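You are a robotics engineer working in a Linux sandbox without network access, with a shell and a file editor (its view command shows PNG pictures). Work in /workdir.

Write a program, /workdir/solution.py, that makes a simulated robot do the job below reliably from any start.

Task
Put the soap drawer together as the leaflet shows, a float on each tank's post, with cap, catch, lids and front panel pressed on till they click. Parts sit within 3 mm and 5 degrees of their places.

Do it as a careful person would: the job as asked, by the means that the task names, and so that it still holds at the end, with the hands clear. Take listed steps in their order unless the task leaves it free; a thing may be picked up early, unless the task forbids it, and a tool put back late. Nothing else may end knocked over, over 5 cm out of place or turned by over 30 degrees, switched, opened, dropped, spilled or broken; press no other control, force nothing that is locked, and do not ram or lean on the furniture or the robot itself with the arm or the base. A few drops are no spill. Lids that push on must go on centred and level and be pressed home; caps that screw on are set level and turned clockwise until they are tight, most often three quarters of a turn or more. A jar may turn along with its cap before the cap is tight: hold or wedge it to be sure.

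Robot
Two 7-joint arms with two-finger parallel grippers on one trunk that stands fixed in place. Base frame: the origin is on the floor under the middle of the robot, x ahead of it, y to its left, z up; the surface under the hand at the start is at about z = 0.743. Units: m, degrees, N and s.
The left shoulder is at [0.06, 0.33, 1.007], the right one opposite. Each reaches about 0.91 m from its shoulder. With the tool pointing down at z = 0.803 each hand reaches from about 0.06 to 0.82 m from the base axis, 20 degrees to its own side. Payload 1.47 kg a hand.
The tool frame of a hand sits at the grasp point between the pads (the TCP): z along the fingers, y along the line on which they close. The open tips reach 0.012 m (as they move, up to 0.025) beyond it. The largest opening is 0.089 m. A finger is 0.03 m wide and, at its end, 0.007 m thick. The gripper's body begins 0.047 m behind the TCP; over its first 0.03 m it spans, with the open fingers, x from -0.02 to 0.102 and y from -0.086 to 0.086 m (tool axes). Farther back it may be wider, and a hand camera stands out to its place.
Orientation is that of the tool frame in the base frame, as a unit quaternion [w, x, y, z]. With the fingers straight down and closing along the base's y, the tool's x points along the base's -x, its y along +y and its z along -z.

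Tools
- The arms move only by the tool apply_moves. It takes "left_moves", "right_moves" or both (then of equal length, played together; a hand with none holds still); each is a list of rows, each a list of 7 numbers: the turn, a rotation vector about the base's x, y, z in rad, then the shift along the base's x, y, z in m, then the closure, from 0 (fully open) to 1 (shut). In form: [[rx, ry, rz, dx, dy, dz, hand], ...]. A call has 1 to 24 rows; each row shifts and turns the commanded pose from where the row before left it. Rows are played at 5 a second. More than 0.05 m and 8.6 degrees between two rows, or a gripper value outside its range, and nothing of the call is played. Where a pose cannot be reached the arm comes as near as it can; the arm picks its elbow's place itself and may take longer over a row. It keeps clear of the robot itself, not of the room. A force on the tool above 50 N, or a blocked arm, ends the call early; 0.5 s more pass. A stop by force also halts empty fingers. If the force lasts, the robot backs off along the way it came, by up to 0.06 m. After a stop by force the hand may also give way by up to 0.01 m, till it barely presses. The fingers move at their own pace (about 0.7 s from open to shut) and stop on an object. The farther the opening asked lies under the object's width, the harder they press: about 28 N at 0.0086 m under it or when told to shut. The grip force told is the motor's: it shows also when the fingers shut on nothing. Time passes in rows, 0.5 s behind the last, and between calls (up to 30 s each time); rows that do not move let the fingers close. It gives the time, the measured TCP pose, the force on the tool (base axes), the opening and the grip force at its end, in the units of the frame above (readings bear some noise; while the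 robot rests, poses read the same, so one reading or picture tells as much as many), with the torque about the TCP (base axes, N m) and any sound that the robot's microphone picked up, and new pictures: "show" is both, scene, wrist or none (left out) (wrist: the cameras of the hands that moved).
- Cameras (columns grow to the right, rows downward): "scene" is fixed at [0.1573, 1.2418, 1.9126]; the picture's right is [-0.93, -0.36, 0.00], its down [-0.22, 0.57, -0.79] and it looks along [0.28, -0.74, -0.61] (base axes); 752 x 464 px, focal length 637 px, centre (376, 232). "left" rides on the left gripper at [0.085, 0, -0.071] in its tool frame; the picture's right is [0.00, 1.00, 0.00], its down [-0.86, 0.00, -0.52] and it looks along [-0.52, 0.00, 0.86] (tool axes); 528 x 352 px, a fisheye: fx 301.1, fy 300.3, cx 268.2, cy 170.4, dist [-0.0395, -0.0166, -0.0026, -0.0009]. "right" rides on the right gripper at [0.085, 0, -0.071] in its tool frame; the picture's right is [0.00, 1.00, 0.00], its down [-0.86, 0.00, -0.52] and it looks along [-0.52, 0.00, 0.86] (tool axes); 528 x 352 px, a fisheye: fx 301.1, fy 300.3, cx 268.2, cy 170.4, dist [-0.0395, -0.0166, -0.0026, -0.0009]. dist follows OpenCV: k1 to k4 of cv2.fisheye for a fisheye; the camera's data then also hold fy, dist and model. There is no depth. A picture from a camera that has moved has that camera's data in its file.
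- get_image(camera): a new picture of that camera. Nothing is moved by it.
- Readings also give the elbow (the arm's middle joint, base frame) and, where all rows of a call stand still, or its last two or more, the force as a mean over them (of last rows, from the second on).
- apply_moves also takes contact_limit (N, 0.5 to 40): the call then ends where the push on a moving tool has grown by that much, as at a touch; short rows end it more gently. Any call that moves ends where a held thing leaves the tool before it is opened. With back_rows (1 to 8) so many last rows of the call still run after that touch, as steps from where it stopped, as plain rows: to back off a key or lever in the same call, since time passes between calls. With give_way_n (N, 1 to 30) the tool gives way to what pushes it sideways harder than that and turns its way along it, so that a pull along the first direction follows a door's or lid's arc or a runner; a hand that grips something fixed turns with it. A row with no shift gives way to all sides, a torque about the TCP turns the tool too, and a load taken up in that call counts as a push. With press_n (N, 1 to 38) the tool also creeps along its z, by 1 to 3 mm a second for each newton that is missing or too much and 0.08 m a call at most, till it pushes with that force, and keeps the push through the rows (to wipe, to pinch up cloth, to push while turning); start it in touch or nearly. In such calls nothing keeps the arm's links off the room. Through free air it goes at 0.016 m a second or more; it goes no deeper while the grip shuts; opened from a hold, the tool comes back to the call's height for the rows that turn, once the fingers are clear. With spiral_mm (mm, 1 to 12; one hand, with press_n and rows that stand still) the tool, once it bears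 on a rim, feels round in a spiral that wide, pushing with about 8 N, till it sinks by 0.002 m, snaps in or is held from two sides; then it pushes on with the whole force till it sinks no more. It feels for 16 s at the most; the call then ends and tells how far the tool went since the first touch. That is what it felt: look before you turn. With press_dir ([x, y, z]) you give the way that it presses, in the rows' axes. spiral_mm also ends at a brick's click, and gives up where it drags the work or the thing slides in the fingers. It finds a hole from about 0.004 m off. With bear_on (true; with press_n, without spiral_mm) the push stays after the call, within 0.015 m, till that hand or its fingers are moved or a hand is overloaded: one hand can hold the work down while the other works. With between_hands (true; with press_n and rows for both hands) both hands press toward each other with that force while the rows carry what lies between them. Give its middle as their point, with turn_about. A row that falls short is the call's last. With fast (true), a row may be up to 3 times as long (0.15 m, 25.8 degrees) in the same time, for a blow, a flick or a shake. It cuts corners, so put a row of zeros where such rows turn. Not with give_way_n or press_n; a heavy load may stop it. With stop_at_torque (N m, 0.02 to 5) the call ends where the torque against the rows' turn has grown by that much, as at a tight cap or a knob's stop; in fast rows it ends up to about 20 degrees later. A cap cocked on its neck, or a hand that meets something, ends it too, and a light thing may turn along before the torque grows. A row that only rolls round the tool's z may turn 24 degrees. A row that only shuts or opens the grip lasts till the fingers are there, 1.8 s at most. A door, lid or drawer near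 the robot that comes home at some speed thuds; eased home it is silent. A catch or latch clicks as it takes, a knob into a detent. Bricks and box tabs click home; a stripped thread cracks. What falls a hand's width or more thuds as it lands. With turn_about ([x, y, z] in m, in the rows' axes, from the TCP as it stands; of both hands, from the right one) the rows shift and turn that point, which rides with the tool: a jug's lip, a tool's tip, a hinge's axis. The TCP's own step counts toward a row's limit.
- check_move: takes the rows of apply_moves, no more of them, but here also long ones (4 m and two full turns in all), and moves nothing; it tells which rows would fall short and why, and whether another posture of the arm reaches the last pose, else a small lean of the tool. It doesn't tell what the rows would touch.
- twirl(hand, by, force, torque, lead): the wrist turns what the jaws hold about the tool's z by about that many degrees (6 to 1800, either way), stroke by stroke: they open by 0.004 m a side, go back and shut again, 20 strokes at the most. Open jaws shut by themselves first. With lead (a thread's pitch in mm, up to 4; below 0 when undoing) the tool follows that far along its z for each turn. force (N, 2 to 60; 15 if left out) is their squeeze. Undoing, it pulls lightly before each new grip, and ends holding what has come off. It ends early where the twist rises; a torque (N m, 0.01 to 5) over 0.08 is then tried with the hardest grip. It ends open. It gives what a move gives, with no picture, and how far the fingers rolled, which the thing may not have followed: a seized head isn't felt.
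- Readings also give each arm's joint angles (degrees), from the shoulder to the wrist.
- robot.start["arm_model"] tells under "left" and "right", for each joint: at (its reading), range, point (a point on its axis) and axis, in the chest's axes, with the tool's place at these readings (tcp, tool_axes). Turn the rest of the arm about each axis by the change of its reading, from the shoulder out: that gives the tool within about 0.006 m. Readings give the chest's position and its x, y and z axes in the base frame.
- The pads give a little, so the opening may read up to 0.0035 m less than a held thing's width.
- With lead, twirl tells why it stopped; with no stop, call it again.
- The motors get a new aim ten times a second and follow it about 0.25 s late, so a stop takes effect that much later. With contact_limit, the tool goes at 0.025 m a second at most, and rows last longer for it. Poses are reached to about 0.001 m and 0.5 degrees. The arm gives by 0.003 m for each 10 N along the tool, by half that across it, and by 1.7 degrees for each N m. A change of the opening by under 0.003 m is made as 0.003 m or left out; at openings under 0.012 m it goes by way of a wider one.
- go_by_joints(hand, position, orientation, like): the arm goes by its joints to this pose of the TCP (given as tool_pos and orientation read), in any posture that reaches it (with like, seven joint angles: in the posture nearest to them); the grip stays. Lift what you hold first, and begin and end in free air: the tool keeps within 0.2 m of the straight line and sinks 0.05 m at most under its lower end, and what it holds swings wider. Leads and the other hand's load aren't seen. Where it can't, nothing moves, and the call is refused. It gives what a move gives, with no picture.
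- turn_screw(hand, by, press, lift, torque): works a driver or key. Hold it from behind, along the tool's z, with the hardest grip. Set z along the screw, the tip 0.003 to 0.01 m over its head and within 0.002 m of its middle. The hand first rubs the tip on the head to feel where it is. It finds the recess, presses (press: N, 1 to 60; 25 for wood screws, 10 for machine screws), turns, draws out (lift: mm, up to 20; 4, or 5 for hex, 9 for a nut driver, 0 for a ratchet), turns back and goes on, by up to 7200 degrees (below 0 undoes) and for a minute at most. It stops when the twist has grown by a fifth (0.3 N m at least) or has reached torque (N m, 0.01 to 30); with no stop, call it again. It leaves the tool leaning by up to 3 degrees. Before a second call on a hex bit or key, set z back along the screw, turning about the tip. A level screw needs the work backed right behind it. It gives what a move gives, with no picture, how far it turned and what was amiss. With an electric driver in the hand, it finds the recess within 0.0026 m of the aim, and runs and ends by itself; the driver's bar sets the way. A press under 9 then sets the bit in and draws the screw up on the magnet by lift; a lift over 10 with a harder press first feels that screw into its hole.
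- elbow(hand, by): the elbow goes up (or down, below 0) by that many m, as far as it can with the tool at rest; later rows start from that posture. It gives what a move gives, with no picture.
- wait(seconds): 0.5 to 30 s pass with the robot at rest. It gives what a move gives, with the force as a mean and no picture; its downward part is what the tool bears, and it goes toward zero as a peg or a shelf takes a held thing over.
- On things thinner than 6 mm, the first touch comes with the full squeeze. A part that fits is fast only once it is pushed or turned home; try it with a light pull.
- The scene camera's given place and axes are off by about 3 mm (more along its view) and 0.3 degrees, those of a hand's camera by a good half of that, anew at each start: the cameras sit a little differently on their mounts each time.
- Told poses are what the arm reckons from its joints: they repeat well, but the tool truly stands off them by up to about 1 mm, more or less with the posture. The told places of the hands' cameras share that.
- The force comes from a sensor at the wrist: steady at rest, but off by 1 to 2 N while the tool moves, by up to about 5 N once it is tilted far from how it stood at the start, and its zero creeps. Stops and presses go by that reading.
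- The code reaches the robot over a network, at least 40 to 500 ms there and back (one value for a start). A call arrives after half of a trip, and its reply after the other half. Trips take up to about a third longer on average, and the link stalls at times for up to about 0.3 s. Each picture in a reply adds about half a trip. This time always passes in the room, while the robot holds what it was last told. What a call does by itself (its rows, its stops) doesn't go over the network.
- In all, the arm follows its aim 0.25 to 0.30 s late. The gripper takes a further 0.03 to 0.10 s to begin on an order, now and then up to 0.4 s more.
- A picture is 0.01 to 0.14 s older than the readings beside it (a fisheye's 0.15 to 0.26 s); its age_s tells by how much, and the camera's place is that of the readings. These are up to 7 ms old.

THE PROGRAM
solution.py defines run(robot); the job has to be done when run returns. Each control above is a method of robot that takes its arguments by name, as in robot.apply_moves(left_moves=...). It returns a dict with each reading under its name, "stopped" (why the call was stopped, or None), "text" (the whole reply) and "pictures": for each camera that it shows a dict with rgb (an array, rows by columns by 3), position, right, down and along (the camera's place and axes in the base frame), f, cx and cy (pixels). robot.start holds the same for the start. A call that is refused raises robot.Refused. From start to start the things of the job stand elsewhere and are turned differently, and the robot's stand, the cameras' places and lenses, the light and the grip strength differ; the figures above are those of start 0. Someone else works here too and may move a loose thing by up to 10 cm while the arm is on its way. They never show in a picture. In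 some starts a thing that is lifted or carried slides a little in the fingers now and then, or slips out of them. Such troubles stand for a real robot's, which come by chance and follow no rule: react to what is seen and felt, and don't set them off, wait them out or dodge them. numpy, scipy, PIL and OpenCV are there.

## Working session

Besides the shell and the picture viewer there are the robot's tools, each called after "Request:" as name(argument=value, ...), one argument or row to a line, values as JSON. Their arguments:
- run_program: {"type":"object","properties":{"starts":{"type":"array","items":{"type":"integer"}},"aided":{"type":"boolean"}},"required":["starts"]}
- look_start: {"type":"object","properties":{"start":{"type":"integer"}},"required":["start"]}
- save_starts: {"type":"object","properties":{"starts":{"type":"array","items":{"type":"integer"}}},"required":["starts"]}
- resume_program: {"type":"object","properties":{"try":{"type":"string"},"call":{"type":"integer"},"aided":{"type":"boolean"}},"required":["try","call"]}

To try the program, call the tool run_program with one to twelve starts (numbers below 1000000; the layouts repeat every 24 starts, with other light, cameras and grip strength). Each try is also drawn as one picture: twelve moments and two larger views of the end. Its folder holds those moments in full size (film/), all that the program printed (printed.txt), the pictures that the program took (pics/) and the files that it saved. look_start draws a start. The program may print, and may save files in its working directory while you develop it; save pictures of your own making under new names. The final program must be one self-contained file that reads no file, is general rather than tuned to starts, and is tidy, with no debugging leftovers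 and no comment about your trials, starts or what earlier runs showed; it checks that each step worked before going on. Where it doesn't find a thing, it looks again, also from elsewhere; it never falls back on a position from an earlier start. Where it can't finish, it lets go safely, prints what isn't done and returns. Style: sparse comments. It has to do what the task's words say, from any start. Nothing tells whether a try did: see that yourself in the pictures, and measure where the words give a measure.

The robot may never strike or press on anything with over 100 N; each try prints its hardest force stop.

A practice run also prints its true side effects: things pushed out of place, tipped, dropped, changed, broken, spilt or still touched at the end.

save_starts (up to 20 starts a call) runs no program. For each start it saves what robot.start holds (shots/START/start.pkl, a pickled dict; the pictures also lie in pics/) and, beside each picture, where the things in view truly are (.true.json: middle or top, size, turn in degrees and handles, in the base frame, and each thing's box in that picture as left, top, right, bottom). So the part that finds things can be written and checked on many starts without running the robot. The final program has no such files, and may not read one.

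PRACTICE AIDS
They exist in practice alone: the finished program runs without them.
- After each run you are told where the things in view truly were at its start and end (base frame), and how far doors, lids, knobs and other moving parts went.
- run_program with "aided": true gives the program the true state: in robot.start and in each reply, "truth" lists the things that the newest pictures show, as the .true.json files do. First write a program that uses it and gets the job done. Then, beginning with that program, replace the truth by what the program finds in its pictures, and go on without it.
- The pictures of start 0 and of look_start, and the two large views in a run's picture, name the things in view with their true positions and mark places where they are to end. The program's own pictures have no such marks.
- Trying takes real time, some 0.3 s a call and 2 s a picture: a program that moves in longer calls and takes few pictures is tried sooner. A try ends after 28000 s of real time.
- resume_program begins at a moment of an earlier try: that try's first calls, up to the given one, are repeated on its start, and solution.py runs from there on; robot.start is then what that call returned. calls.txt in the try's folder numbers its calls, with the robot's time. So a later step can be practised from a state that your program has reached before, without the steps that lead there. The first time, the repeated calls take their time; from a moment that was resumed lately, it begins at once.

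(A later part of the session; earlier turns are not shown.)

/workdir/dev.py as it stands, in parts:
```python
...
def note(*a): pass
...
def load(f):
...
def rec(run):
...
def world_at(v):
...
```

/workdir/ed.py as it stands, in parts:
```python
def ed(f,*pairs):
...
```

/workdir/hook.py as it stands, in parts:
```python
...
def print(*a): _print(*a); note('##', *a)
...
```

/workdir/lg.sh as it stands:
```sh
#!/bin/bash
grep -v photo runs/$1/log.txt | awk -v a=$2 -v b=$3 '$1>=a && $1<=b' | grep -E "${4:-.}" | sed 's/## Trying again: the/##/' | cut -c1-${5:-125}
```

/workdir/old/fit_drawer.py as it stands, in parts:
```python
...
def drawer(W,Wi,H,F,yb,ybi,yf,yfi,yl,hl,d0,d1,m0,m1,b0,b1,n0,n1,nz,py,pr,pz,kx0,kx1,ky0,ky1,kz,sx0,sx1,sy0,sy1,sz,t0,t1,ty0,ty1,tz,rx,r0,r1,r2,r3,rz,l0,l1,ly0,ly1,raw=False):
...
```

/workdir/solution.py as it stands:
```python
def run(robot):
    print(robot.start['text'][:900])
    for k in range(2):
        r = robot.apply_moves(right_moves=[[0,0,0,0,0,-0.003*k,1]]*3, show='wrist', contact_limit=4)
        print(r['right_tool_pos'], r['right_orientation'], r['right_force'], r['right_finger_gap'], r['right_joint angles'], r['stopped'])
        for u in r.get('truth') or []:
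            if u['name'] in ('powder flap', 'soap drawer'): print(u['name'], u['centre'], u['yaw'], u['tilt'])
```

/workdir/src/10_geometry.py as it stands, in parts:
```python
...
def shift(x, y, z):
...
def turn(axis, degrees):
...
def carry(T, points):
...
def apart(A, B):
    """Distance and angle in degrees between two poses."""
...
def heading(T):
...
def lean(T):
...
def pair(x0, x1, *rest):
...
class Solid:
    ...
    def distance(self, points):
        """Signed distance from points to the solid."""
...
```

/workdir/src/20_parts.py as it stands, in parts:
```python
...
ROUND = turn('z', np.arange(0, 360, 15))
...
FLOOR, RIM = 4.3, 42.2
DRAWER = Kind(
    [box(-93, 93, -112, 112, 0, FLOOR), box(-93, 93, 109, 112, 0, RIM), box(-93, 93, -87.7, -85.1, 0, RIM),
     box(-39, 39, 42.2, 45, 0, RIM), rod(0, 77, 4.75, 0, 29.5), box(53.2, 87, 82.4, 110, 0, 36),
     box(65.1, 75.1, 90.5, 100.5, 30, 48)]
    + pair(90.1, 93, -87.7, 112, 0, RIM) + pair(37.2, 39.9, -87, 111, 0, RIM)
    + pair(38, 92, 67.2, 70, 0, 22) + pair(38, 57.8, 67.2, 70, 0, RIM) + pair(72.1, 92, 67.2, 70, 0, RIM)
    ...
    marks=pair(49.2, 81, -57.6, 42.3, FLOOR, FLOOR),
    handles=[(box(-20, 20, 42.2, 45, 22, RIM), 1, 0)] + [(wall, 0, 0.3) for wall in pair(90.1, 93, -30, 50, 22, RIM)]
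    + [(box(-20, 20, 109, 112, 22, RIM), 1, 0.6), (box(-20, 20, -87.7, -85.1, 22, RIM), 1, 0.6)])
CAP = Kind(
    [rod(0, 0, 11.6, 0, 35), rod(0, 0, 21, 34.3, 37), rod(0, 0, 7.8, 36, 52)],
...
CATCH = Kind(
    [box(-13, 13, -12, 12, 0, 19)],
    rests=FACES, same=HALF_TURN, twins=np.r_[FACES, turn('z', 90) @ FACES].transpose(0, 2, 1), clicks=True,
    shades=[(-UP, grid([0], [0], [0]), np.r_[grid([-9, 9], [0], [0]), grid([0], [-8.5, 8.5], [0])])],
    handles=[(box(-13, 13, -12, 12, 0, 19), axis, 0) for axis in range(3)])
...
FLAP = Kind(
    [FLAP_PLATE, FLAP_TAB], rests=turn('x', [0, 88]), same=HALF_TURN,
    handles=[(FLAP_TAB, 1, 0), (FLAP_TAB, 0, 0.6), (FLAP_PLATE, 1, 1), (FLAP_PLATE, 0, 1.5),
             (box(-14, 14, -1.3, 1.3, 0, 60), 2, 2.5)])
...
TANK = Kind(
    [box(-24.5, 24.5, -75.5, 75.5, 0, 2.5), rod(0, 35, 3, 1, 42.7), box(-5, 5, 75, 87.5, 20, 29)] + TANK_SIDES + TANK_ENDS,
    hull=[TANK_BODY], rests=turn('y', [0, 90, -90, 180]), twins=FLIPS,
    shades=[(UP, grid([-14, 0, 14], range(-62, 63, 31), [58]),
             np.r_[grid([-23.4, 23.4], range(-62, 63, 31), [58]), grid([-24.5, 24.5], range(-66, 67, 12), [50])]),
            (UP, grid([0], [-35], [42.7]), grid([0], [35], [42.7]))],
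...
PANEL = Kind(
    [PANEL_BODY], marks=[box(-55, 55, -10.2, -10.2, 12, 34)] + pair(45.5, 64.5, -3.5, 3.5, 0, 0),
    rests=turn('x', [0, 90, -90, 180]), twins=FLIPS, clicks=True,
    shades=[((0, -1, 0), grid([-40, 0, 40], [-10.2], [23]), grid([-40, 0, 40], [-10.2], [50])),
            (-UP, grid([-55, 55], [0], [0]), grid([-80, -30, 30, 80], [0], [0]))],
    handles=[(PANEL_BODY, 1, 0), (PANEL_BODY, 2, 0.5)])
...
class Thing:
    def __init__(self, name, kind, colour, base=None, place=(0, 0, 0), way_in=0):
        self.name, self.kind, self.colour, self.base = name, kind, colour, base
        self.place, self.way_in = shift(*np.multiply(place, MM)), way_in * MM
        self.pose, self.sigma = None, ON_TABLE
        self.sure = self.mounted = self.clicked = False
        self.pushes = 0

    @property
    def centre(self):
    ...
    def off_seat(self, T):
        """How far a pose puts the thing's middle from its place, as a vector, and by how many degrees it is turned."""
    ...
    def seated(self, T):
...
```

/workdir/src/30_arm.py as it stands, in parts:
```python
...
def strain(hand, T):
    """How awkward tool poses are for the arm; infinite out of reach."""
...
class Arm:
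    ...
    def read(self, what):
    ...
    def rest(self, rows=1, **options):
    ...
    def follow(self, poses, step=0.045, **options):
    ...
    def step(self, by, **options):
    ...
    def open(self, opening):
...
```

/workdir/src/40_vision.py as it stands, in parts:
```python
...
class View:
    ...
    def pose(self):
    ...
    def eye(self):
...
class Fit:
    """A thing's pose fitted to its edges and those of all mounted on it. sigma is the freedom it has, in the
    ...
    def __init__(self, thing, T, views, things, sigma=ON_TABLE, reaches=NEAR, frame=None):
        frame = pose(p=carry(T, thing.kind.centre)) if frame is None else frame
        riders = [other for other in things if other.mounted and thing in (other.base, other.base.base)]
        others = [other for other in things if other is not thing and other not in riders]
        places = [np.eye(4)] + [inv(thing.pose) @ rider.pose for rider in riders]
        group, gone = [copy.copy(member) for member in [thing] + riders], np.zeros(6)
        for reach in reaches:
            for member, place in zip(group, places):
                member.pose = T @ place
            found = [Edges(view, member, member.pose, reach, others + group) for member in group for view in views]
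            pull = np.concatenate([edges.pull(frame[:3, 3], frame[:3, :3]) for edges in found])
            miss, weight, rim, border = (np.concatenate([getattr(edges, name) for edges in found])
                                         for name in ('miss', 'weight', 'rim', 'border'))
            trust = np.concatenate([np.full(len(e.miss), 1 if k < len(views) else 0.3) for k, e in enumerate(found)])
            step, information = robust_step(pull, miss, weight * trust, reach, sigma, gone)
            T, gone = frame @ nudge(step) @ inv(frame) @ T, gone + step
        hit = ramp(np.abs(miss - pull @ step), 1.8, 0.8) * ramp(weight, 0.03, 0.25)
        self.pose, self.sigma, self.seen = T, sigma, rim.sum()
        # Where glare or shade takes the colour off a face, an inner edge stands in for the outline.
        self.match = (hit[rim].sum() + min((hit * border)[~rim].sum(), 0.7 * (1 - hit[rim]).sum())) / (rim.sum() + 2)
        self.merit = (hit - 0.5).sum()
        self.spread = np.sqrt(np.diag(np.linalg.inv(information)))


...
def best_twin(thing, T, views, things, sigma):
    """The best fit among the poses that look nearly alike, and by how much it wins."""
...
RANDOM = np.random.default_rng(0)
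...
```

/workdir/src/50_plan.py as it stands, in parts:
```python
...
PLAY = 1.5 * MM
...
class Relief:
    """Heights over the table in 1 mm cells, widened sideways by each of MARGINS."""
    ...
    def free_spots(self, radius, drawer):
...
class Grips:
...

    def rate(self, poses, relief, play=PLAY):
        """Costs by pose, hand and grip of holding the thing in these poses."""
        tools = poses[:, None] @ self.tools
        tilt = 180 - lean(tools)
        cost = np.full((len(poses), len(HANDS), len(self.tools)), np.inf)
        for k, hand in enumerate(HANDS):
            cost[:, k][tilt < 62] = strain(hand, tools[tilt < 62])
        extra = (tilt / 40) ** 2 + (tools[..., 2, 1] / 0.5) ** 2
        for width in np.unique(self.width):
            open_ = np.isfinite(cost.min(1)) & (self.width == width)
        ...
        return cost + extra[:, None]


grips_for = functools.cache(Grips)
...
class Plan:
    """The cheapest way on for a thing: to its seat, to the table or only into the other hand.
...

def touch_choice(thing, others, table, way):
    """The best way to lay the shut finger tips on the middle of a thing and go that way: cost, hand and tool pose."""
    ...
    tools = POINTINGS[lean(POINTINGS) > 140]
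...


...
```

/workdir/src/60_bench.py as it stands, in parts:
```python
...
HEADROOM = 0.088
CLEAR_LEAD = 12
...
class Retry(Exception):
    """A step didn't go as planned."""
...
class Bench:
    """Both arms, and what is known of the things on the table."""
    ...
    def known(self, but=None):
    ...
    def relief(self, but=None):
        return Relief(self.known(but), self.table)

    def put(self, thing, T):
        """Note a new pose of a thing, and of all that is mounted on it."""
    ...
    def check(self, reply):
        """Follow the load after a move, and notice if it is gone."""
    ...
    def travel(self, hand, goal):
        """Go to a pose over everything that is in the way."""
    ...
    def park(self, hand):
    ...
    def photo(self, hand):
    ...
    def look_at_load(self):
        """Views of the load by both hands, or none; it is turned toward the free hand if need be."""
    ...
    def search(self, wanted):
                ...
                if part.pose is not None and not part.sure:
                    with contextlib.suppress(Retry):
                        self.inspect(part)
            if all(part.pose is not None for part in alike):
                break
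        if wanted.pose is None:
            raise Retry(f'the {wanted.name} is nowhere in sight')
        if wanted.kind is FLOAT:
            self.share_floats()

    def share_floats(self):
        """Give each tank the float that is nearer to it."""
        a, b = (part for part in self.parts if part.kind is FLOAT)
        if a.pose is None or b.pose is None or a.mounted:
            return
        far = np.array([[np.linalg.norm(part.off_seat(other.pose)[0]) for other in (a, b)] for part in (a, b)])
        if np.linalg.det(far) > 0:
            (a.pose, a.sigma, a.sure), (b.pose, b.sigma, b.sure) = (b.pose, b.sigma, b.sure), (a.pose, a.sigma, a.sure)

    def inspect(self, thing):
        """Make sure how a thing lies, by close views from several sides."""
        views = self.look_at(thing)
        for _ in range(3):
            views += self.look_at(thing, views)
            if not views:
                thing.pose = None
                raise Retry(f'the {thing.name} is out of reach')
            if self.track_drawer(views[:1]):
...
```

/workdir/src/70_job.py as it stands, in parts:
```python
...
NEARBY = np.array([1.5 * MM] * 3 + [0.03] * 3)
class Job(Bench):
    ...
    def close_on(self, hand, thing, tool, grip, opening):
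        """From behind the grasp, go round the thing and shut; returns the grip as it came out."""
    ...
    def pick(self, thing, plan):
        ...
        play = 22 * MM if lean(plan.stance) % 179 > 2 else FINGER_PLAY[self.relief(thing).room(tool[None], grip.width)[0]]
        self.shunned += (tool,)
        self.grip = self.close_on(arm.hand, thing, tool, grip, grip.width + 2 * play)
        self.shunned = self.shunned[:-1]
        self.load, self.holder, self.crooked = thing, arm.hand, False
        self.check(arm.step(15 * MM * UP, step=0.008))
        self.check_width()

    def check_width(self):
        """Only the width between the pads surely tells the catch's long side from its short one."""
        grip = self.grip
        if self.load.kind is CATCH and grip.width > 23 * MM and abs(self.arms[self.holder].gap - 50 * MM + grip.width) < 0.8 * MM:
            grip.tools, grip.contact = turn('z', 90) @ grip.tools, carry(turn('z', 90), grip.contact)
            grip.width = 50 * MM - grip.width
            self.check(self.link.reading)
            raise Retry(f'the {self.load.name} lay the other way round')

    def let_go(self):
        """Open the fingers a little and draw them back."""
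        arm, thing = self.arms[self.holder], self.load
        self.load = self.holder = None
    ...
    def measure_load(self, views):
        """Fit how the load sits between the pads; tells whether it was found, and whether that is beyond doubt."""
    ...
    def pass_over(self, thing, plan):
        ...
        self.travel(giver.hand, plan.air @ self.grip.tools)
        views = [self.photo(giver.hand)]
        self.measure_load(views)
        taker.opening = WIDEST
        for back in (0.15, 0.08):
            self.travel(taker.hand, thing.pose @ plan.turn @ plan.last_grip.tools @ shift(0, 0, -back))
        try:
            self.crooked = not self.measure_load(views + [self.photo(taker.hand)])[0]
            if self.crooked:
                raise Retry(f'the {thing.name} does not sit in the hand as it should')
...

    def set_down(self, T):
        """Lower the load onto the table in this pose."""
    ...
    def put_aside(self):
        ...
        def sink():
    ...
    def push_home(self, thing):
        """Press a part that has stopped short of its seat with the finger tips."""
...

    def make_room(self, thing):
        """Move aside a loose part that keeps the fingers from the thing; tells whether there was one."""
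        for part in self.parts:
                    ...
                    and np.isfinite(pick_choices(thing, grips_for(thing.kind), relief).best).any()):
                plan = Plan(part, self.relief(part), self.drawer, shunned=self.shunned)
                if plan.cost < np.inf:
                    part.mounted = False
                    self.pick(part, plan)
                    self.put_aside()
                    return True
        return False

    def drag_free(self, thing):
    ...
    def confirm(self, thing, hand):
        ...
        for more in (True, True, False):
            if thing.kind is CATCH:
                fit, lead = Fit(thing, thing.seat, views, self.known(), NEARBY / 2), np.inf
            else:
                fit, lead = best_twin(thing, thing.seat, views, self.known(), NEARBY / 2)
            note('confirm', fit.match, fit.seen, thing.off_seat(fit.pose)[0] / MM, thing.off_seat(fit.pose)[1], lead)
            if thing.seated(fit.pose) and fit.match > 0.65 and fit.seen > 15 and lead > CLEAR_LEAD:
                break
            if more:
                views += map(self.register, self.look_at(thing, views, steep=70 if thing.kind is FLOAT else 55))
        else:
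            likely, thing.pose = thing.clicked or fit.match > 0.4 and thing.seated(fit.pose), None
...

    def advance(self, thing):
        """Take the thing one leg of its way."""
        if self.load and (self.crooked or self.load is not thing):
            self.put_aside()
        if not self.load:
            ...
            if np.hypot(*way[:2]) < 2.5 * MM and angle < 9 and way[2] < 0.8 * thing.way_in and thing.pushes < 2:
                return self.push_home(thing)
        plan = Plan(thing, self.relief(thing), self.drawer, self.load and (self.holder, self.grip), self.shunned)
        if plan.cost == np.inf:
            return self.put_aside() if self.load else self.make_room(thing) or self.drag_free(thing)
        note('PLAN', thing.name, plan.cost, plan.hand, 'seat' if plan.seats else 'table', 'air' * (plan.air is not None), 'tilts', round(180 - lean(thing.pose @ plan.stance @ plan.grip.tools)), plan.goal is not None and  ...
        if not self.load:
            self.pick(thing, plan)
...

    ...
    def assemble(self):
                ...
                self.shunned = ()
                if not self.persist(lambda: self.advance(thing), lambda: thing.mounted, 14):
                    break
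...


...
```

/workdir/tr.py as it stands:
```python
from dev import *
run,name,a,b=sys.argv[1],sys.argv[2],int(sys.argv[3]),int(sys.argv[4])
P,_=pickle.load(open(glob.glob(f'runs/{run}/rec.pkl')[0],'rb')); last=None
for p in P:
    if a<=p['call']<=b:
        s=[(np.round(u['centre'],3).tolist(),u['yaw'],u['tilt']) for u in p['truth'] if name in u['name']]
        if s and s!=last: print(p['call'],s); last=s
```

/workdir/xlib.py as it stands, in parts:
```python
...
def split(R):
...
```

```bash
cd /workdir && cp -r src old/src_014 && python3 - <<'E'
from ed import ed
import inspect; print(inspect.getsource(ed))
ed('20_parts.py',
"""    handles=[(box(-20, 20, 42.2, 45, 22, RIM), 1, 0)] + [(wall, 0, 0.3) for wall in pair(90.1, 93, -30, 50, 22, RIM)]
    + [(box(-20, 20, 109, 112, 22, RIM), 1, 0.6), (box(-20, 20, -87.7, -85.1, 22, RIM), 1, 0.6)])
""",
"""    handles=[(wall, 0, 0) for wall in pair(37.2, 39.9, -80, 40, FLOOR, RIM) + pair(90.1, 93, -60, 60, FLOOR, RIM)])
""",
"""        self.pushes = 0

""","""        self.pushes = self.fumbles = 0

    def rides_on(self, other):
        return self.mounted and (self.base is other or self.base.rides_on(other))

    def lies_in(self, other):
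        return other.kind in (DRAWER, TANK) and other.kind.hull.distance(carry(inv(other.pose), self.centre)) < 0

""")
ed('40_vision.py',"if other.mounted and thing in (other.base, other.base.base)]","if other.rides_on(thing)]")
ed('50_plan.py',
"def rate(self, poses, relief, play=PLAY):","def rate(self, poses, relief, play=PLAY, flattest=62):",
"cost[:, k][tilt < 62] = strain(hand, tools[tilt < 62])","cost[:, k][tilt < flattest] = strain(hand, tools[tilt < flattest])",
"""def touch_choice(""",
'''class Pour:
    """The cheapest way to take up a vessel and tip it over close above the table, with its poses as it tips."""
    stance = np.eye(4)

    def __init__(self, vessel, relief, drawer):
        kind, self.cost = vessel.kind, np.inf
        grips = grips_for(kind)
        picks = grips.rate(vessel.pose[None], relief)[0] + 4 * grips.cost
        some = np.argsort(np.where(lean(grips.tools) < 140, picks.min(0), np.inf))[:150]
        grips, picks = grips[some], picks[:, some]
        for spot, spun, end in itertools.product(relief.free_spots(0.06, drawer), ROUND, (-1, 1)):
            lip = kind.hull.hi.max(0) * [0, end, 1]
            poses = shift(*spot) @ spun @ turn('x', -end * np.linspace(65, 130, 4)) @ shift(*-lip)
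            lift = relief.lift(poses, kind.solid.points, RANDOM.uniform(0.012, 0.06))
            poses[:, 2, 3] += lift
            cost = picks + grips.rate(poses, relief, flattest=86).max(0) + 60 * lift[-1]
            hand, grip = np.unravel_index(cost.argmin(), cost.shape)
            if cost.min() < self.cost:
                self.cost, self.hand, self.grip, self.poses = cost.min(), HANDS[hand], grips[grip], poses


def touch_choice(''')
ed('60_bench.py',"return Relief(self.known(but), self.table)","return Relief([thing for thing in self.known(but) if not thing.rides_on(but)], self.table)")
ed('70_job.py',
"""        self.shunned += (tool,)
        self.grip = self.close_on(arm.hand, thing, tool, grip, grip.width + 2 * play)
        self.shunned = self.shunned[:-1]
        self.load, self.holder, self.crooked = thing, arm.hand, False
        self.check(arm.step(15 * MM * UP, step=0.008))
        self.check_width()
""",
"""        self.shunned += (tool,)
        unladen = arm.read('force')[2]
        self.grip = self.close_on(arm.hand, thing, tool, grip, grip.width + 2 * play)
        self.load, self.holder, self.crooked, thing.mounted = thing, arm.hand, False, False
        self.check(arm.step(15 * MM * UP, step=0.008))
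        self.check(arm.rest(2))
        if thing is not self.drawer and unladen - arm.read('force')[2] > 1.3 + 12 * thing.kind.radius:
            self.check(arm.step(-15 * MM * UP, step=0.004, contact_limit=12))
            self.let_go()
            raise Retry(f'something else came up with the {thing.name}')
        self.shunned = self.shunned[:-1]
        self.check_width()
""",
"""        views = [self.photo(giver.hand)]
        self.measure_load(views)
        taker.opening = WIDEST
""",
"""        views = [self.photo(giver.hand)]
        if not self.measure_load(views)[1] and (both := self.look_at_load()):
            self.measure_load(both)
            self.park(taker.hand)
            self.travel(giver.hand, plan.air @ self.grip.tools)
            views = [self.photo(giver.hand)]
        taker.opening = WIDEST
""",
"""            self.check(self.link.reading)
            if sink():
""",
"""            self.check(self.link.reading)
            if apart(arm.pose, mouth)[1] > 2:
                self.check(arm.step(0.03 * UP))
                raise Retry(f'the arm cannot hold the {thing.name} straight over its place')
            if sink():
""",
"""            if thing.kind is CATCH:
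                fit, lead = Fit(thing, thing.seat, views, self.known(), NEARBY / 2), np.inf
            else:
                fit, lead = best_twin(thing, thing.seat, views, self.known(), NEARBY / 2)
            note('confirm', fit.match, fit.seen, thing.off_seat(fit.pose)[0] / MM, thing.off_seat(fit.pose)[1], lead)
            if thing.seated(fit.pose) and fit.match > 0.65 and fit.seen > 15 and lead > CLEAR_LEAD:
                break
""",
"""            fit, lead = Fit(thing, thing.seat, views, self.known(), NEARBY / 2), np.inf
            if thing.kind in (TANK, PANEL):
                twin, lead = best_twin(thing, thing.seat, views, self.known(), NEARBY / 2)
                lead *= np.sign(90 - thing.off_seat(twin.pose)[1])
            note('confirm', fit.match, fit.seen, thing.off_seat(fit.pose)[0] / MM, thing.off_seat(fit.pose)[1], lead)
            sits = fit.match > 0.45 if thing.clicked else fit.match > 0.65 and thing.seated(fit.pose)
            if sits and fit.seen > 15 and lead > (CLEAR_LEAD if more else -CLEAR_LEAD):
                break
""",
'''    def make_room(self, thing):
''','''    def move_aside(self, part):
        plan = Plan(part, self.relief(part), self.drawer, shunned=self.shunned)
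        if plan.cost == np.inf:
            raise Retry(f'the {part.name} is in the way')
        self.pick(part, plan)
        self.put_aside()

    def make_room(self, thing):
''',
"""                plan = Plan(part, self.relief(part), self.drawer, shunned=self.shunned)
                if plan.cost < np.inf:
                    part.mounted = False
                    self.pick(part, plan)
                    self.put_aside()
                    return True
        return False
""",
'''                with contextlib.suppress(Retry):
                    self.move_aside(part)
                    return True
        return False

    def tip_out(self, thing, vessel):
        """Pour a thing that the fingers can't get at out of a tank or the drawer."""
        for part in self.parts:
            if part.mounted and part.base is vessel and not part.kind.clicks:
                self.move_aside(part)
        plan, home = Pour(vessel, self.relief(vessel), self.drawer), vessel.pose
        if plan.cost == np.inf:
            raise Retry(f'the {thing.name} is out of reach in the {vessel.name}')
        note('POUR', vessel.name, plan.cost, plan.hand, 180 - lean(plan.grip.tools), plan.grip.contact / MM, plan.poses[-1][:3, 3] / MM)
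        arm = self.arms[plan.hand]
        self.pick(vessel, plan)
        thing.pose, thing.fumbles = None, 0
        try:
            self.travel(arm.hand, plan.poses[0] @ self.grip.tools)
            self.check(arm.follow(plan.poses @ self.grip.tools, 0.004, contact_limit=12))
            self.check(arm.step(HEADROOM * UP, step=0.01))
        finally:
            if self.load is self.drawer:
                self.set_down(home)
                self.put(vessel, home)
''',
"""        if self.load and (self.crooked or self.load is not thing):
""","""        if not (thing.base.mounted or thing.base is self.drawer):
            return self.advance(thing.base)
        if self.load and (self.crooked or self.load is not thing):
""",
"""                return self.push_home(thing)
""","""                return self.push_home(thing)
            vessels = [other for other in self.known(thing) if thing.lies_in(other) and thing.kind is not TANK]
            thing.fumbles += bool(vessels)
            if vessels and thing.fumbles > 3:
                return self.tip_out(thing, vessels[-1])
""",
"thing.mounted, 14)","thing.mounted, 18)")
E
sed -n '/def make_room/,/def tip_out/p' src/70_job.py
```

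```text
def ed(f,*pairs):
    s=open(f).read()
    for a,b in zip(pairs[::2],pairs[1::2]):
        assert s.count(a)==1,(s.count(a),a)
        s=s.replace(a,b)
    open(f,'w').write(s)

    def make_room(self, thing):
        """Move aside a loose part that keeps the fingers from the thing; tells whether there was one."""
        for part in self.parts:
            if part is thing or part.pose is None or part.mounted and part.kind is not FLAP:
                continue
            relief = Relief([other for other in self.known(thing) if other is not part], self.table)
            if (np.linalg.norm(part.centre - thing.centre) < 0.2
                    and np.isfinite(pick_choices(thing, grips_for(thing.kind), relief).best).any()):
                plan = Plan(part, self.relief(part), self.drawer, shunned=self.shunned)
                if plan.cost < np.inf:
                    part.mounted = False
                    self.pick(part, plan)
                    self.put_aside()
                    return True
        return False

    def drag_free(self, thing):
        """Slide a thing that no grip fits into the open, with the finger tips on top of it."""
        way = way_out(thing, self.known(thing), self.relief(thing))
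        note('drag', way / MM)
        arm = self.lay_tips_on(thing, way)
        arm.step(way, step=0.004, press_n=4, press_dir=[0, 0, -1])
        self.withdraw(arm)
        thing.pose, thing.sure = moved(thing.pose, way), False

    def confirm(self, thing, hand):
        """Look whether a part sits in its place, the right way round; if not, find where it is."""
        thing.pose, thing.sigma, thing.sure = thing.seat, ANYHOW, True
        views = [self.photo(hand)]
        self.track_drawer(views)
        thing.pose = thing.seat
        for more in (True, True, False):
            if thing.kind is CATCH:
                fit, lead = Fit(thing, thing.seat, views, self.known(), NEARBY / 2), np.inf
            else:
                fit, lead = best_twin(thing, thing.seat, views, self.known(), NEARBY / 2)
            note('confirm', fit.match, fit.seen, thing.off_seat(fit.pose)[0] / MM, thing.off_seat(fit.pose)[1], lead)
            if thing.seated(fit.pose) and fit.match > 0.65 and fit.seen > 15 and lead > CLEAR_LEAD:
                break
            if more:
                views += map(self.register, self.look_at(thing, views, steep=70 if thing.kind is FLOAT else 55))
        else:
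            likely, thing.pose = thing.clicked or fit.match > 0.4 and thing.seated(fit.pose), None
            fit = find_part(thing, views, self.known(), self.table, [Fit(thing, fit.pose, views, self.known(), ANYHOW, FAR)])
            if fit:
                self.adopt(thing, fit, views)
            if not (thing.seated(thing.pose) if fit else likely):
                thing.clicked = False
                raise Retry(f'the {thing.name} is not in its place')
            thing.pose = thing.seat
        note('TRUTH', thing)
        if thing.kind.clicks and not thing.clicked and thing.pushes < 2:
            raise Retry(f'the {thing.name} has not clicked')
        thing.mounted = True

    def advance(self, thing):
        """Take the thing one leg of its way."""
        if self.load and (self.crooked or self.load is not thing):
            self.put_aside()
        if not self.load:
            if thing.pose is None:
                self.search(thing)
            if not thing.sure:
                self.inspect(thing)
            way, angle = thing.off_seat(thing.pose)
            if np.hypot(*way[:2]) < 2.5 * MM and angle < 9 and way[2] < 0.8 * thing.way_in and thing.pushes < 2:
                return self.push_home(thing)
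        plan = Plan(thing, self.relief(thing), self.drawer, self.load and (self.holder, self.grip), self.shunned)
        if plan.cost == np.inf:
            return self.put_aside() if self.load else self.make_room(thing) or self.drag_free(thing)
        note('PLAN', thing.name, plan.cost, plan.hand, 'seat' if plan.seats else 'table', 'air' * (plan.air is not None), 'tilts', round(180 - lean(thing.pose @ plan.stance @ plan.grip.tools)), plan.goal is not None and round(180 - lean(plan.goal @ plan.last_grip.tools)), 'w', plan.grip.width / MM)
        if not self.load:
            self.pick(thing, plan)
        if plan.air is not None:
            self.pass_over(thing, plan)
        if plan.seats:
            self.insert(thing, plan)
        elif plan.goal is not None:
            self.set_down(plan.goal)

    def persist(self, step, finished, tries):
        for _ in range(tries):
            try:
                step()
            except Exception as trouble:
                print(f'Trying again: {trouble}.')
            if finished():
                return True
        return False

    def assemble(self):
        if self.persist(self.first_look, lambda: self.drawer.sure, 3):
            while thing := next((part for part in self.parts if not part.mounted), None):
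                self.shunned = ()
                if not self.persist(lambda: self.advance(thing), lambda: thing.mounted, 14):
                    break
        if self.load:
            self.persist(self.put_aside, lambda: not self.load, 3)
        for hand in HANDS:
            self.persist(lambda: self.park(hand), lambda: True, 1)
        for thing in self.parts:
            if not thing.mounted:
                print(f'Not done: the {thing.name} is not fitted.')
            elif thing.kind.clicks and not thing.clicked:
                print(f'Not sure: the {thing.name} sits in its place, but no click was heard.')


def run(robot):
    Job(robot).assemble()Traceback (most recent call last):
  File "<stdin>", line 3, in <module>
  File "/workdir/ed.py", line 2, in ed
    s=open(f).read()
      ~~~~^^^
FileNotFoundError: [Errno 2] No such file or directory: '20_parts.py'
```

```bash
cd /workdir && python3 - <<'E'
from ed import ed
import os; os.chdir('src')
ed('20_parts.py',
"""    handles=[(box(-20, 20, 42.2, 45, 22, RIM), 1, 0)] + [(wall, 0, 0.3) for wall in pair(90.1, 93, -30, 50, 22, RIM)]
    + [(box(-20, 20, 109, 112, 22, RIM), 1, 0.6), (box(-20, 20, -87.7, -85.1, 22, RIM), 1, 0.6)])
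""",
"""    handles=[(wall, 0, 0) for wall in pair(37.2, 39.9, -80, 40, FLOOR, RIM) + pair(90.1, 93, -60, 60, FLOOR, RIM)])
""",
"""        self.pushes = 0

""","""        self.pushes = self.fumbles = 0

    def rides_on(self, other):
        return self.mounted and (self.base is other or self.base.rides_on(other))

    def lies_in(self, other):
        return other.kind in (DRAWER, TANK) and other.kind.hull.distance(carry(inv(other.pose), self.centre)) < 0

""")
ed('40_vision.py',"if other.mounted and thing in (other.base, other.base.base)]","if other.rides_on(thing)]")
ed('50_plan.py',
"def rate(self, poses, relief, play=PLAY):","def rate(self, poses, relief, play=PLAY, flattest=62):",
"cost[:, k][tilt < 62] = strain(hand, tools[tilt < 62])","cost[:, k][tilt < flattest] = strain(hand, tools[tilt < flattest])",
"""def touch_choice(""",
'''class Pour:
    """The cheapest way to take up a vessel and tip it over close above the table, with its poses as it tips."""
    stance = np.eye(4)

    def __init__(self, vessel, relief, drawer):
        kind, self.cost = vessel.kind, np.inf
        grips = grips_for(kind)
        picks = grips.rate(vessel.pose[None], relief)[0] + 4 * grips.cost
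        some = np.argsort(np.where(lean(grips.tools) < 140, picks.min(0), np.inf))[:150]
        grips, picks = grips[some], picks[:, some]
        for spot, spun, end in itertools.product(relief.free_spots(0.06, drawer), ROUND, (-1, 1)):
            lip = kind.hull.hi.max(0) * [0, end, 1]
            poses = shift(*spot) @ spun @ turn('x', -end * np.linspace(65, 130, 4)) @ shift(*-lip)
            lift = relief.lift(poses, kind.solid.points, RANDOM.uniform(0.012, 0.06))
            poses[:, 2, 3] += lift
            cost = picks + grips.rate(poses, relief, flattest=86).max(0) + 60 * lift[-1]
            hand, grip = np.unravel_index(cost.argmin(), cost.shape)
            if cost.min() < self.cost:
                self.cost, self.hand, self.grip, self.poses = cost.min(), HANDS[hand], grips[grip], poses


def touch_choice(''')
ed('60_bench.py',"return Relief(self.known(but), self.table)","return Relief([thing for thing in self.known(but) if not thing.rides_on(but)], self.table)")
ed('70_job.py',
"""        self.shunned += (tool,)
        self.grip = self.close_on(arm.hand, thing, tool, grip, grip.width + 2 * play)
        self.shunned = self.shunned[:-1]
        self.load, self.holder, self.crooked = thing, arm.hand, False
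        self.check(arm.step(15 * MM * UP, step=0.008))
        self.check_width()
""",
"""        self.shunned += (tool,)
        unladen = arm.read('force')[2]
        self.grip = self.close_on(arm.hand, thing, tool, grip, grip.width + 2 * play)
        self.load, self.holder, self.crooked, thing.mounted = thing, arm.hand, False, False
        self.check(arm.step(15 * MM * UP, step=0.008))
        if thing is not self.drawer and unladen - arm.read('force')[2] > 1.3 + 12 * thing.kind.radius:
            self.check(arm.step(-15 * MM * UP, step=0.004, contact_limit=12))
            self.let_go()
            raise Retry(f'something else came up with the {thing.name}')
        self.shunned = self.shunned[:-1]
        self.check_width()
""",
"""        self.travel(giver.hand, plan.air @ self.grip.tools)
        views = [self.photo(giver.hand)]
""",
"""        self.travel(giver.hand, plan.air @ self.grip.tools)
        # Both hands may meet the flap edge on, so it is first seen from the side.
        if thing.kind is FLAP and (both := self.look_at_load()):
            self.measure_load(both)
            self.park(taker.hand)
            self.travel(giver.hand, plan.air @ self.grip.tools)
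        views = [self.photo(giver.hand)]
""",
"""            self.check(self.link.reading)
            if sink():
""",
"""            self.check(self.link.reading)
            if apart(arm.pose, mouth)[1] > 2:
                self.check(arm.step(0.03 * UP))
                raise Retry(f'the arm cannot hold the {thing.name} straight over its place')
            if sink():
""",
"""            if thing.kind is CATCH:
                fit, lead = Fit(thing, thing.seat, views, self.known(), NEARBY / 2), np.inf
            else:
                fit, lead = best_twin(thing, thing.seat, views, self.known(), NEARBY / 2)
            note('confirm', fit.match, fit.seen, thing.off_seat(fit.pose)[0] / MM, thing.off_seat(fit.pose)[1], lead)
            if thing.seated(fit.pose) and fit.match > 0.65 and fit.seen > 15 and lead > CLEAR_LEAD:
                break
""",
"""            fit, lead = Fit(thing, thing.seat, views, self.known(), NEARBY / 2), np.inf
            if thing.kind in (TANK, PANEL):
                twin, lead = best_twin(thing, thing.seat, views, self.known(), NEARBY / 2)
                lead *= np.sign(90 - thing.off_seat(twin.pose)[1])
            note('confirm', fit.match, fit.seen, thing.off_seat(fit.pose)[0] / MM, thing.off_seat(fit.pose)[1], lead)
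            sits = fit.match > 0.45 if thing.clicked else fit.match > 0.65 and thing.seated(fit.pose)
            if sits and fit.seen > 15 and lead > (CLEAR_LEAD if more else -CLEAR_LEAD):
                break
""",
'''    def make_room(self, thing):
''','''    def move_aside(self, part):
        plan = Plan(part, self.relief(part), self.drawer, shunned=self.shunned)
        if plan.cost < np.inf:
            self.pick(part, plan)
            self.put_aside()
        return plan.cost < np.inf

    def make_room(self, thing):
''',
"""relief).best).any()):
                plan = Plan(part, self.relief(part), self.drawer, shunned=self.shunned)
                if plan.cost < np.inf:
                    part.mounted = False
                    self.pick(part, plan)
                    self.put_aside()
                    return True
        return False
""",
'''relief).best).any() and self.move_aside(part)):
                return True
        return False

    def tip_out(self, thing, vessel):
        """Pour a thing that the fingers can't get at out of a tank or the drawer."""
        loose = [part for part in self.parts if part.mounted and part.base is vessel and not part.kind.clicks]
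        if not all(map(self.move_aside, loose)) or (plan := Pour(vessel, self.relief(vessel), self.drawer)).cost == np.inf:
            raise Retry(f'the {thing.name} is out of reach in the {vessel.name}')
        note('POUR', vessel.name, plan.cost, plan.hand, 180 - lean(plan.grip.tools), plan.grip.contact / MM, plan.poses[-1][:3, 3] / MM)
        arm, home = self.arms[plan.hand], vessel.pose
        self.pick(vessel, plan)
        thing.pose, thing.fumbles = None, 0
        try:
            self.travel(arm.hand, plan.poses[0] @ self.grip.tools)
            self.check(arm.follow(plan.poses @ self.grip.tools, 0.004, contact_limit=12))
            self.check(arm.step(HEADROOM * UP, step=0.01))
        finally:
            if self.load:
                self.set_down(home)
            if vessel is self.drawer:
                self.put(vessel, home)
''',
"""        if self.load and (self.crooked or self.load is not thing):
""","""        if not (thing.base.mounted or thing.base is self.drawer):
            return self.advance(thing.base)
        if self.load and (self.crooked or self.load is not thing):
""",
"""                return self.push_home(thing)
""","""                return self.push_home(thing)
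            vessels = [other for other in self.known(thing) if thing.lies_in(other) and thing.kind is not TANK]
            thing.fumbles += bool(vessels)
            if vessels and thing.fumbles > 3:
                return self.tip_out(thing, vessels[-1])
""",
"thing.mounted, 14)","thing.mounted, 18)")
E
cat > t_pour.py <<'E'
from dev import *
from multiprocessing import Pool
def one(d):
    P,_=pickle.load(open(d+'/rec.pkl','rb')); out=[]
    for n,name in ((2,'drawer'),(5,'blue tank'),(6,'pink tank')):
        p=next(p for p in P if len(p['mounted'])==n); b=world_at(type('V',(),{'picture':p})); t=b.by[name]; t0=time.time()
        q=Pour(t,b.relief(t),b.drawer)
        out.append(f"{q.cost:.1f}"+(f" {q.hand[0]} g{q.grip.cost:.1f} t{180-lean(q.grip.tools):.0f} w{q.grip.width*1000:.0f} {(q.grip.contact*1000).round().astype(int)} h{(carry(q.poses[-1],t.kind.solid.points)[:,2].min()-b.table)*1000:.0f}" if q.cost<np.inf else '')+f" {time.time()-t0:.0f}s")
    return d[9:]+f" yaw {heading(b.drawer.pose):.0f} "+' | '.join(out)
for k in (DRAWER,TANK): print(len(grips_for(k).cost))
with Pool(6) as p: print('\n'.join(p.map(one,sorted(glob.glob('runs/01[56]_start*')))))
E
nproc; OMP_NUM_THREADS=1 python3 t_pour.py
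```

```text
2
5046
18202
start1007 yaw 77 10.5 l g0.4 t45 w3 [-39  19  37] h30 2s | 14.4 l g1.0 t45 w49 [ 0 28 54] h50 2s | inf 2s
start52 yaw -90 8.4 l g0.3 t45 w3 [ 39 -36  35] h15 2s | inf 2s | 10.6 l g0.5 t45 w49 [  0 -12  53] h29 2s
start53 yaw -94 8.7 r g0.3 t45 w3 [ 39 -36  35] h18 3s | 10.0 r g0.6 t52 w49 [  0 -21  53] h15 2s | 9.9 r g0.6 t52 w49 [  0 -21  53] h17 2s
start54 yaw -94 12.5 r g1.2 t45 w3 [-92  -3  35] h18 3s | 12.8 r g1.1 t45 w49 [ 0  4 55] h18 2s | 19.6 l g3.0 t45 w49 [  0 -65  56] h12 2s
start55 yaw 86 11.2 r g1.2 t45 w3 [92 25 31] h13 2s | 11.3 l g0.5 t45 w49 [ 0 12 53] h15 2s | 10.4 r g0.7 t45 w49 [ 0 35 53] h13 2s
start57 yaw 168 8.4 r g0.4 t45 w3 [-39  19  37] h25 2s | 9.2 r g0.7 t52 w49 [ 0 42 53] h12 2s | 9.4 l g0.6 t52 w49 [  0 -21  53] h21 2s
start58 yaw 1 7.2 l g0.2 t60 w3 [-39 -40  32] h13 3s | 9.2 l g0.7 t52 w49 [  0 -42  53] h13 2s | 9.2 l g0.7 t60 w49 [ 0 35 54] h13 2s
start59 yaw -94 12.0 l g1.1 t45 w3 [92  2 33] h23 2s | 10.5 r g0.5 t45 w49 [  0 -12  53] h20 2s | 10.4 l g0.5 t45 w49 [  0 -12  53] h13 2s
start71 yaw 77 12.2 r g1.2 t45 w3 [-92  16  35] h20 2s | 14.5 l g1.0 t45 w49 [ 0 28 54] h36 2s | inf 2s
start95 yaw 77 9.7 l g0.4 t45 w3 [-39  19  37] h13 2s | 13.5 l g1.0 t45 w49 [ 0 28 54] h33 2s | inf 2s
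start60 yaw -89 8.1 r g0.3 t45 w3 [-39 -36  35] h14 2s | 9.5 r g0.5 t45 w49 [  0 -12  53] h12 2s | 21.6 r g3.3 t45 w2 [-23 -35  53] h18 2s
start61 yaw -32 7.1 l g0.2 t60 w3 [-39 -40  32] h13 2s | 9.1 l g0.7 t52 w49 [  0 -42  53] h13 2s | 11.1 r g0.7 t45 w49 [  0 -35  53] h18 2s
start62 yaw -80 8.7 l g0.3 t45 w3 [ 39 -36  35] h14 2s | 11.2 r g0.7 t45 w49 [  0 -35  53] h14 2s | 9.9 l g0.5 t45 w49 [  0 -12  53] h12 2s
start63 yaw -91 10.3 r g0.4 t45 w3 [-39  19  37] h29 2s | 10.1 r g0.6 t52 w49 [  0 -21  53] h25 2s | inf 2s
start64 yaw 95 9.5 r g0.4 t45 w3 [39 19 37] h29 2s | 12.9 r g1.3 t45 w49 [ 0 71 53] h13 2s | 12.0 l g0.5 t45 w49 [ 0 10 53] h13 2s
start65 yaw -89 12.5 l g1.2 t45 w3 [92 -3 35] h14 2s | 12.4 r g1.0 t45 w49 [ 0 28 54] h24 2s | 11.2 l g0.9 t45 w49 [  0 -55  53] h12 2s
start66 yaw -87 12.0 r g1.1 t45 w3 [-92  22  30] h17 2s | 10.3 r g0.5 t45 w49 [  0 -12  53] h14 2s | 20.3 l g3.1 t45 w2 [23 10 53] h12 2s
start67 yaw -100 8.2 r g0.3 t45 w3 [-39 -36  35] h17 2s | 9.6 r g0.6 t52 w49 [  0 -21  53] h14 2s | 9.8 r g0.5 t45 w49 [  0 -12  53] h14 2s
start68 yaw 95 12.9 l g1.4 t45 w3 [-92  22  37] h27 2s | 10.6 l g0.5 t45 w49 [ 0 12 53] h21 1s | inf 1s
start69 yaw -94 8.2 r g0.3 t45 w3 [ 39 -36  35] h16 2s | inf 1s | 9.8 r g0.5 t45 w49 [  0 -12  53] h17 1s
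start70 yaw -66 8.0 l g0.3 t45 w3 [ 39 -36  35] h15 2s | 10.9 l g0.7 t45 w49 [  0 -35  53] h22 2s | 9.4 l g0.7 t52 w49 [  0 -42  53] h13 1s
start72 yaw -50 7.9 l g0.2 t60 w3 [-39 -40  32] h17 2s | 9.4 l g0.6 t52 w49 [  0 -21  53] h22 1s | 20.3 l g3.1 t52 w2 [-23 -21  53] h25 1s
```

```bash
cd /workdir && python3 - <<'E'
from ed import ed
import os; os.chdir('src')
ed('50_plan.py',"def __init__(self, vessel, relief, drawer):","def __init__(self, vessel, relief, spots):","itertools.product(relief.free_spots(0.06, drawer), ROUND","itertools.product(spots, ROUND")
ed('70_job.py',
"""        loose = [part for part in self.parts if part.mounted and part.base is vessel and not part.kind.clicks]
        if not all(map(self.move_aside, loose)) or (plan := Pour(vessel, self.relief(vessel), self.drawer)).cost == np.inf:
            raise Retry(f'the {thing.name} is out of reach in the {vessel.name}')
""","""        thing.pose, thing.fumbles = None, 2
        for part in self.parts[::-1]:
            if part.mounted and vessel in (part, part.base) and not part.kind.clicks and not self.move_aside(part):
                raise Retry(f'the {part.name} cannot be taken out')
        plan = Pour(vessel, self.relief(vessel), self.relief().free_spots(0.06, self.drawer))
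        if plan.cost == np.inf:
            raise Retry(f'the {vessel.name} cannot be tipped')
""","""        thing.pose, thing.fumbles = None, 0
""","")
E
cat > hook_resume.py <<'E'

_first = Bench.first_look
def first_look(self):
    for h in HANDS:
        self.arms[h].open(WIDEST)
        if self.arms[h].pose[2, 3] < 0.93: self.arms[h].step((0.93 - self.arms[h].pose[2, 3]) * UP)
    done = self.parts[:DONE]; rest = self.parts[DONE:]
    _fm = self.find_missing
    def fm(views):
        for t in done: t.pose, t.mounted, t.clicked, t.sure, t.sigma = t.seat, True, True, True, ANYHOW
        _fm(views)
    self.find_missing = fm
    _first(self)
    del self.find_missing
    _adv = self.advance
    def adv(thing):
        if self.parts.index(thing) > DONE: raise Retry('end')
        return _adv(thing)
    self.advance = adv
Bench.first_look = first_look
print = lambda *a: 'end.' in a[0] or note('##', *a)
E
cat > rb.sh <<'E'
#!/bin/bash
cd /workdir; cat src/[0-9]*.py hook.py hook_resume.py > solution.py; echo "DONE = $1" >> solution.py; python3 -c "import solution"; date
E
chmod +x rb.sh; ./rb.sh 2; python3 drops.py 013 2 | grep -i fail | cut -c1-150
```

```text
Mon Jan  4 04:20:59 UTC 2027
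 456 float of the  [17, 27, 12] t180 pdddddddddd FAILED (+6 ok)
 154 powder flap [138, -26, 2] t88 dsdsdsdds FAILED
 419 float of the  [-57, 45, 17] t0 dXdXddwdXddXdd FAILED
 488 float of the  [-12, 22, 11] t179 ddddddddd FAILED
 688 float of the  [61, 49, 21] t91 ddddddddd FAILED (+5 ok)
 464 float of the  [-60, 94, 18] t90 ddddddddd FAILED
 669 float of the  [63, 55, 22] t90 NNNNNNNN FAILED (+7 ok)
 455 float of the  [-64, 39, 22] t90 dddXdddddd FAILED
 654 float of the  [73, 48, 21] t90 dsddddddd FAILED (+6 ok)
 381 float of the  [24, 12, 18] t90 pdddddddddd FAILED (+6 ok)
 120 release catch [76, -43, 16] t90 dddddddd FAILED
 480 pink tank [55, -1, 70] t24 pGpSpHpHpHpHpHpHpH FAILED
 1020 pink lid [-5, -239, 7] t0 pPdpPddpPdpP CRASH or: matmul: Input operand 0 does not have enough dimensions (has 0, gufunc core with signature (n?,
```

Request:
resume_program(
  try="014_start1007",
  call=423,
  aided=true,
)

```text
start 1007: the program ran to its end; ended at 3219 s after 912 calls; force stops 0; side effects: sd flap on the floor; picture: runs/018_start1007/film.png
truly, at the start (base frame, m): soap drawer middle [0.579, 0.265, 0.757], turned 76.0 degrees; blue detergent tank middle [0.546, 0.458, 0.759], turned -72.0 degrees; tank float middle [0.571, 0.625, 0.739], turned 88.0 degrees; pink softener tank middle [0.605, 0.068, 0.759], turned -78.0 degrees; tank float middle [0.633, -0.113, 0.739], turned 96.0 degrees; powder flap middle [0.801, -0.083, 0.764], turned -87.0 degrees; blue tank lid middle [0.64, -0.011, 0.741], turned -87.0 degrees; pink tank lid middle [0.519, 0.555, 0.741], turned -88.0 degrees; siphon cap middle [0.762, 0.097, 0.749], turned 13.0 degrees; release catch middle [0.549, 0.671, 0.74], turned -103.0 degrees; drawer front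 panel middle [0.709, 0.576, 0.741], turned -121.0 degrees
truly, at the end (base frame, m): soap drawer middle [0.578, 0.264, 0.757], turned 76.0 degrees; blue detergent tank middle [0.546, 0.458, 0.759], turned -72.0 degrees; tank float middle [0.571, 0.625, 0.739], turned 88.0 degrees; pink softener tank middle [0.605, 0.068, 0.759], turned -78.0 degrees; tank float middle [0.633, -0.113, 0.739], turned 96.0 degrees; powder flap middle [0.818, -0.429, -0.007], turned -21.0 degrees; blue tank lid middle [0.64, -0.011, 0.741], turned -87.0 degrees; pink tank lid middle [0.519, 0.555, 0.741], turned -88.0 degrees; siphon cap middle [0.503, 0.283, 0.764], turned 86.0 degrees; release catch middle [0.502, 0.355, 0.78], turned 76.0 degrees; drawer front panel middle [0.709, 0.576, 0.741], turned -121.0 degrees
```

```bash
cd /workdir && ls runs | tail -3 && diff -rq src old/src_014; tail -1 solution.py; ./lg.sh 018_start1007 20 260 'PLAN|POUR|##|>|gap|load|sink|drag|tips|TRUTH|met|behind' 150 | head -50; python3 tr.py 018_start1007 flap 0 400 | head -20
```

```text
016_start72
017_start1007
018_start1007
Files src/20_parts.py and old/src_014/20_parts.py differ
Files src/40_vision.py and old/src_014/40_vision.py differ
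Files src/50_plan.py and old/src_014/50_plan.py differ
Files src/60_bench.py and old/src_014/60_bench.py differ
Files src/70_job.py and old/src_014/70_job.py differ
DONE = 2
 76 ## powder flap is nowhere in sight.
125 ## powder flap is nowhere in sight.
174 ## powder flap is nowhere in sight.
223 ## powder flap is nowhere in sight.
4 [([0.818, -0.429, -0.007], -21.0, 88)]
```

```bash
cd /workdir && head -12 runs/018_start1007/log.txt | cut -c1-140; python3 - <<'E'
from dev import *
T=pickle.load(open('runs/018_start1007/trace.pkl','rb'))
for c,n,k,t in T[:2]: print(c,n,[l for l in t.split('\n') if l.startswith(('t:','left_tool_pos','right_tool_pos','heard','left_finger_gap','right_finger_gap'))])
E
sed -n '205,222p;420,426p' runs/018_start1007/calls.txt | tr '\n' ';'; echo; sed -n '205,222p;420,426p' runs/014_start1007/calls.txt | tr '\n' ';'; ls runs/018_start1007/film runs/014_start1007/film | tr '\n' ' '
```

```text
  4 photo 0 left j [-14, -16, 0, 129, 17, 31, -26]
  6 photo 1 right j [-6, -19, 1, 132, 7, 30, -10]
  8 photo 2 left j [21, -13, 0, 125, -23, 34, 36]
 12 photo 3 right j [28, -7, 1, 119, -28, 38, 46]
 14 photo 4 right j [43, 50, 5, 57, -1, 62, 137]
 16 photo 5 right j [42, 50, 21, 60, -32, 52, 8]
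 18 photo 6 right j [26, 56, 48, 58, -40, 67, -129]
 22 photo 7 left j [-7, 0, 22, 130, -13, 42, -110]
 24 photo 8 left j [-2, 20, 9, 99, -3, 61, 8]
 26 photo 9 left j [8, 8, -5, 115, 1, 57, 123]
 29 photo 10 left j [-14, -16, 0, 129, 17, 32, -26]
 31 photo 11 right j [-5, -19, 0, 132, 6, 29, -9]
1 apply_moves ['t: 948.3', 'left_tool_pos: [0.6002, 0.6296, 0.9966]', 'left_finger_gap: 0.0889', 'right_tool_pos: [0.6008, -0.4362, 0.9992]', 'right_finger_gap: 0.0889']
2 apply_moves ['t: 949.1', 'left_tool_pos: [0.6002, 0.6296, 0.9966]', 'left_finger_gap: 0.0889', 'right_tool_pos: [0.6008, -0.4362, 0.9992]', 'right_finger_gap: 0.0889']
205 395.2 s apply_moves;206 396.0 s apply_moves;207 398.8 s apply_moves;208 399.6 s apply_moves;209 400.7 s apply_moves;210 401.8 s apply_moves;211 403.5 s apply_moves;212 408.0 s apply_moves;213 410.7 s apply_moves;214 411.5 s apply_moves;215 412.4 s apply_moves;216 414.8 s apply_moves;217 420.5 s apply_moves;218 421.9 s apply_moves;219 422.8 s apply_moves;220 429.1 s apply_moves;221 430.7 s apply_moves;222 433.0 s apply_moves;420 941.2 s apply_moves;421 942.7 s apply_moves;422 944.2 s apply_moves;423 947.4 s apply_moves;424 948.3 s apply_moves;425 949.1 s apply_moves;426 951.0 s go_by_joints;
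205 398.4 s apply_moves;206 399.3 s apply_moves;207 402.0 s apply_moves;208 402.9 s apply_moves;209 404.2 s apply_moves;210 405.2 s apply_moves;211 406.9 s apply_moves;212 411.4 s apply_moves;213 414.1 s apply_moves;214 415.0 s apply_moves;215 415.8 s apply_moves;216 418.3 s apply_moves;217 423.9 s apply_moves;218 425.4 s apply_moves;219 426.3 s apply_moves;220 432.4 s apply_moves;221 434.0 s apply_moves;222 435.3 s apply_moves;420 943.3 s apply_moves;421 944.7 s apply_moves;422 946.4 s apply_moves;423 949.6 s apply_moves;runs/014_start1007/film: 00_0s.png 01_52s.png 02_77s.png 03_120s.png 04_173s.png 05_217s.png 06_309s.png 07_386s.png 08_537s.png 09_744s.png 10_841s.png 11_950s.png  runs/018_start1007/film: 00_304s.png 01_385s.png 02_484s.png 03_596s.png 04_741s.png 05_918s.png 06_1148s.png 07_1420s.png 08_1752s.png 09_2158s.png 10_2655s.png 11_3219s.png 
```

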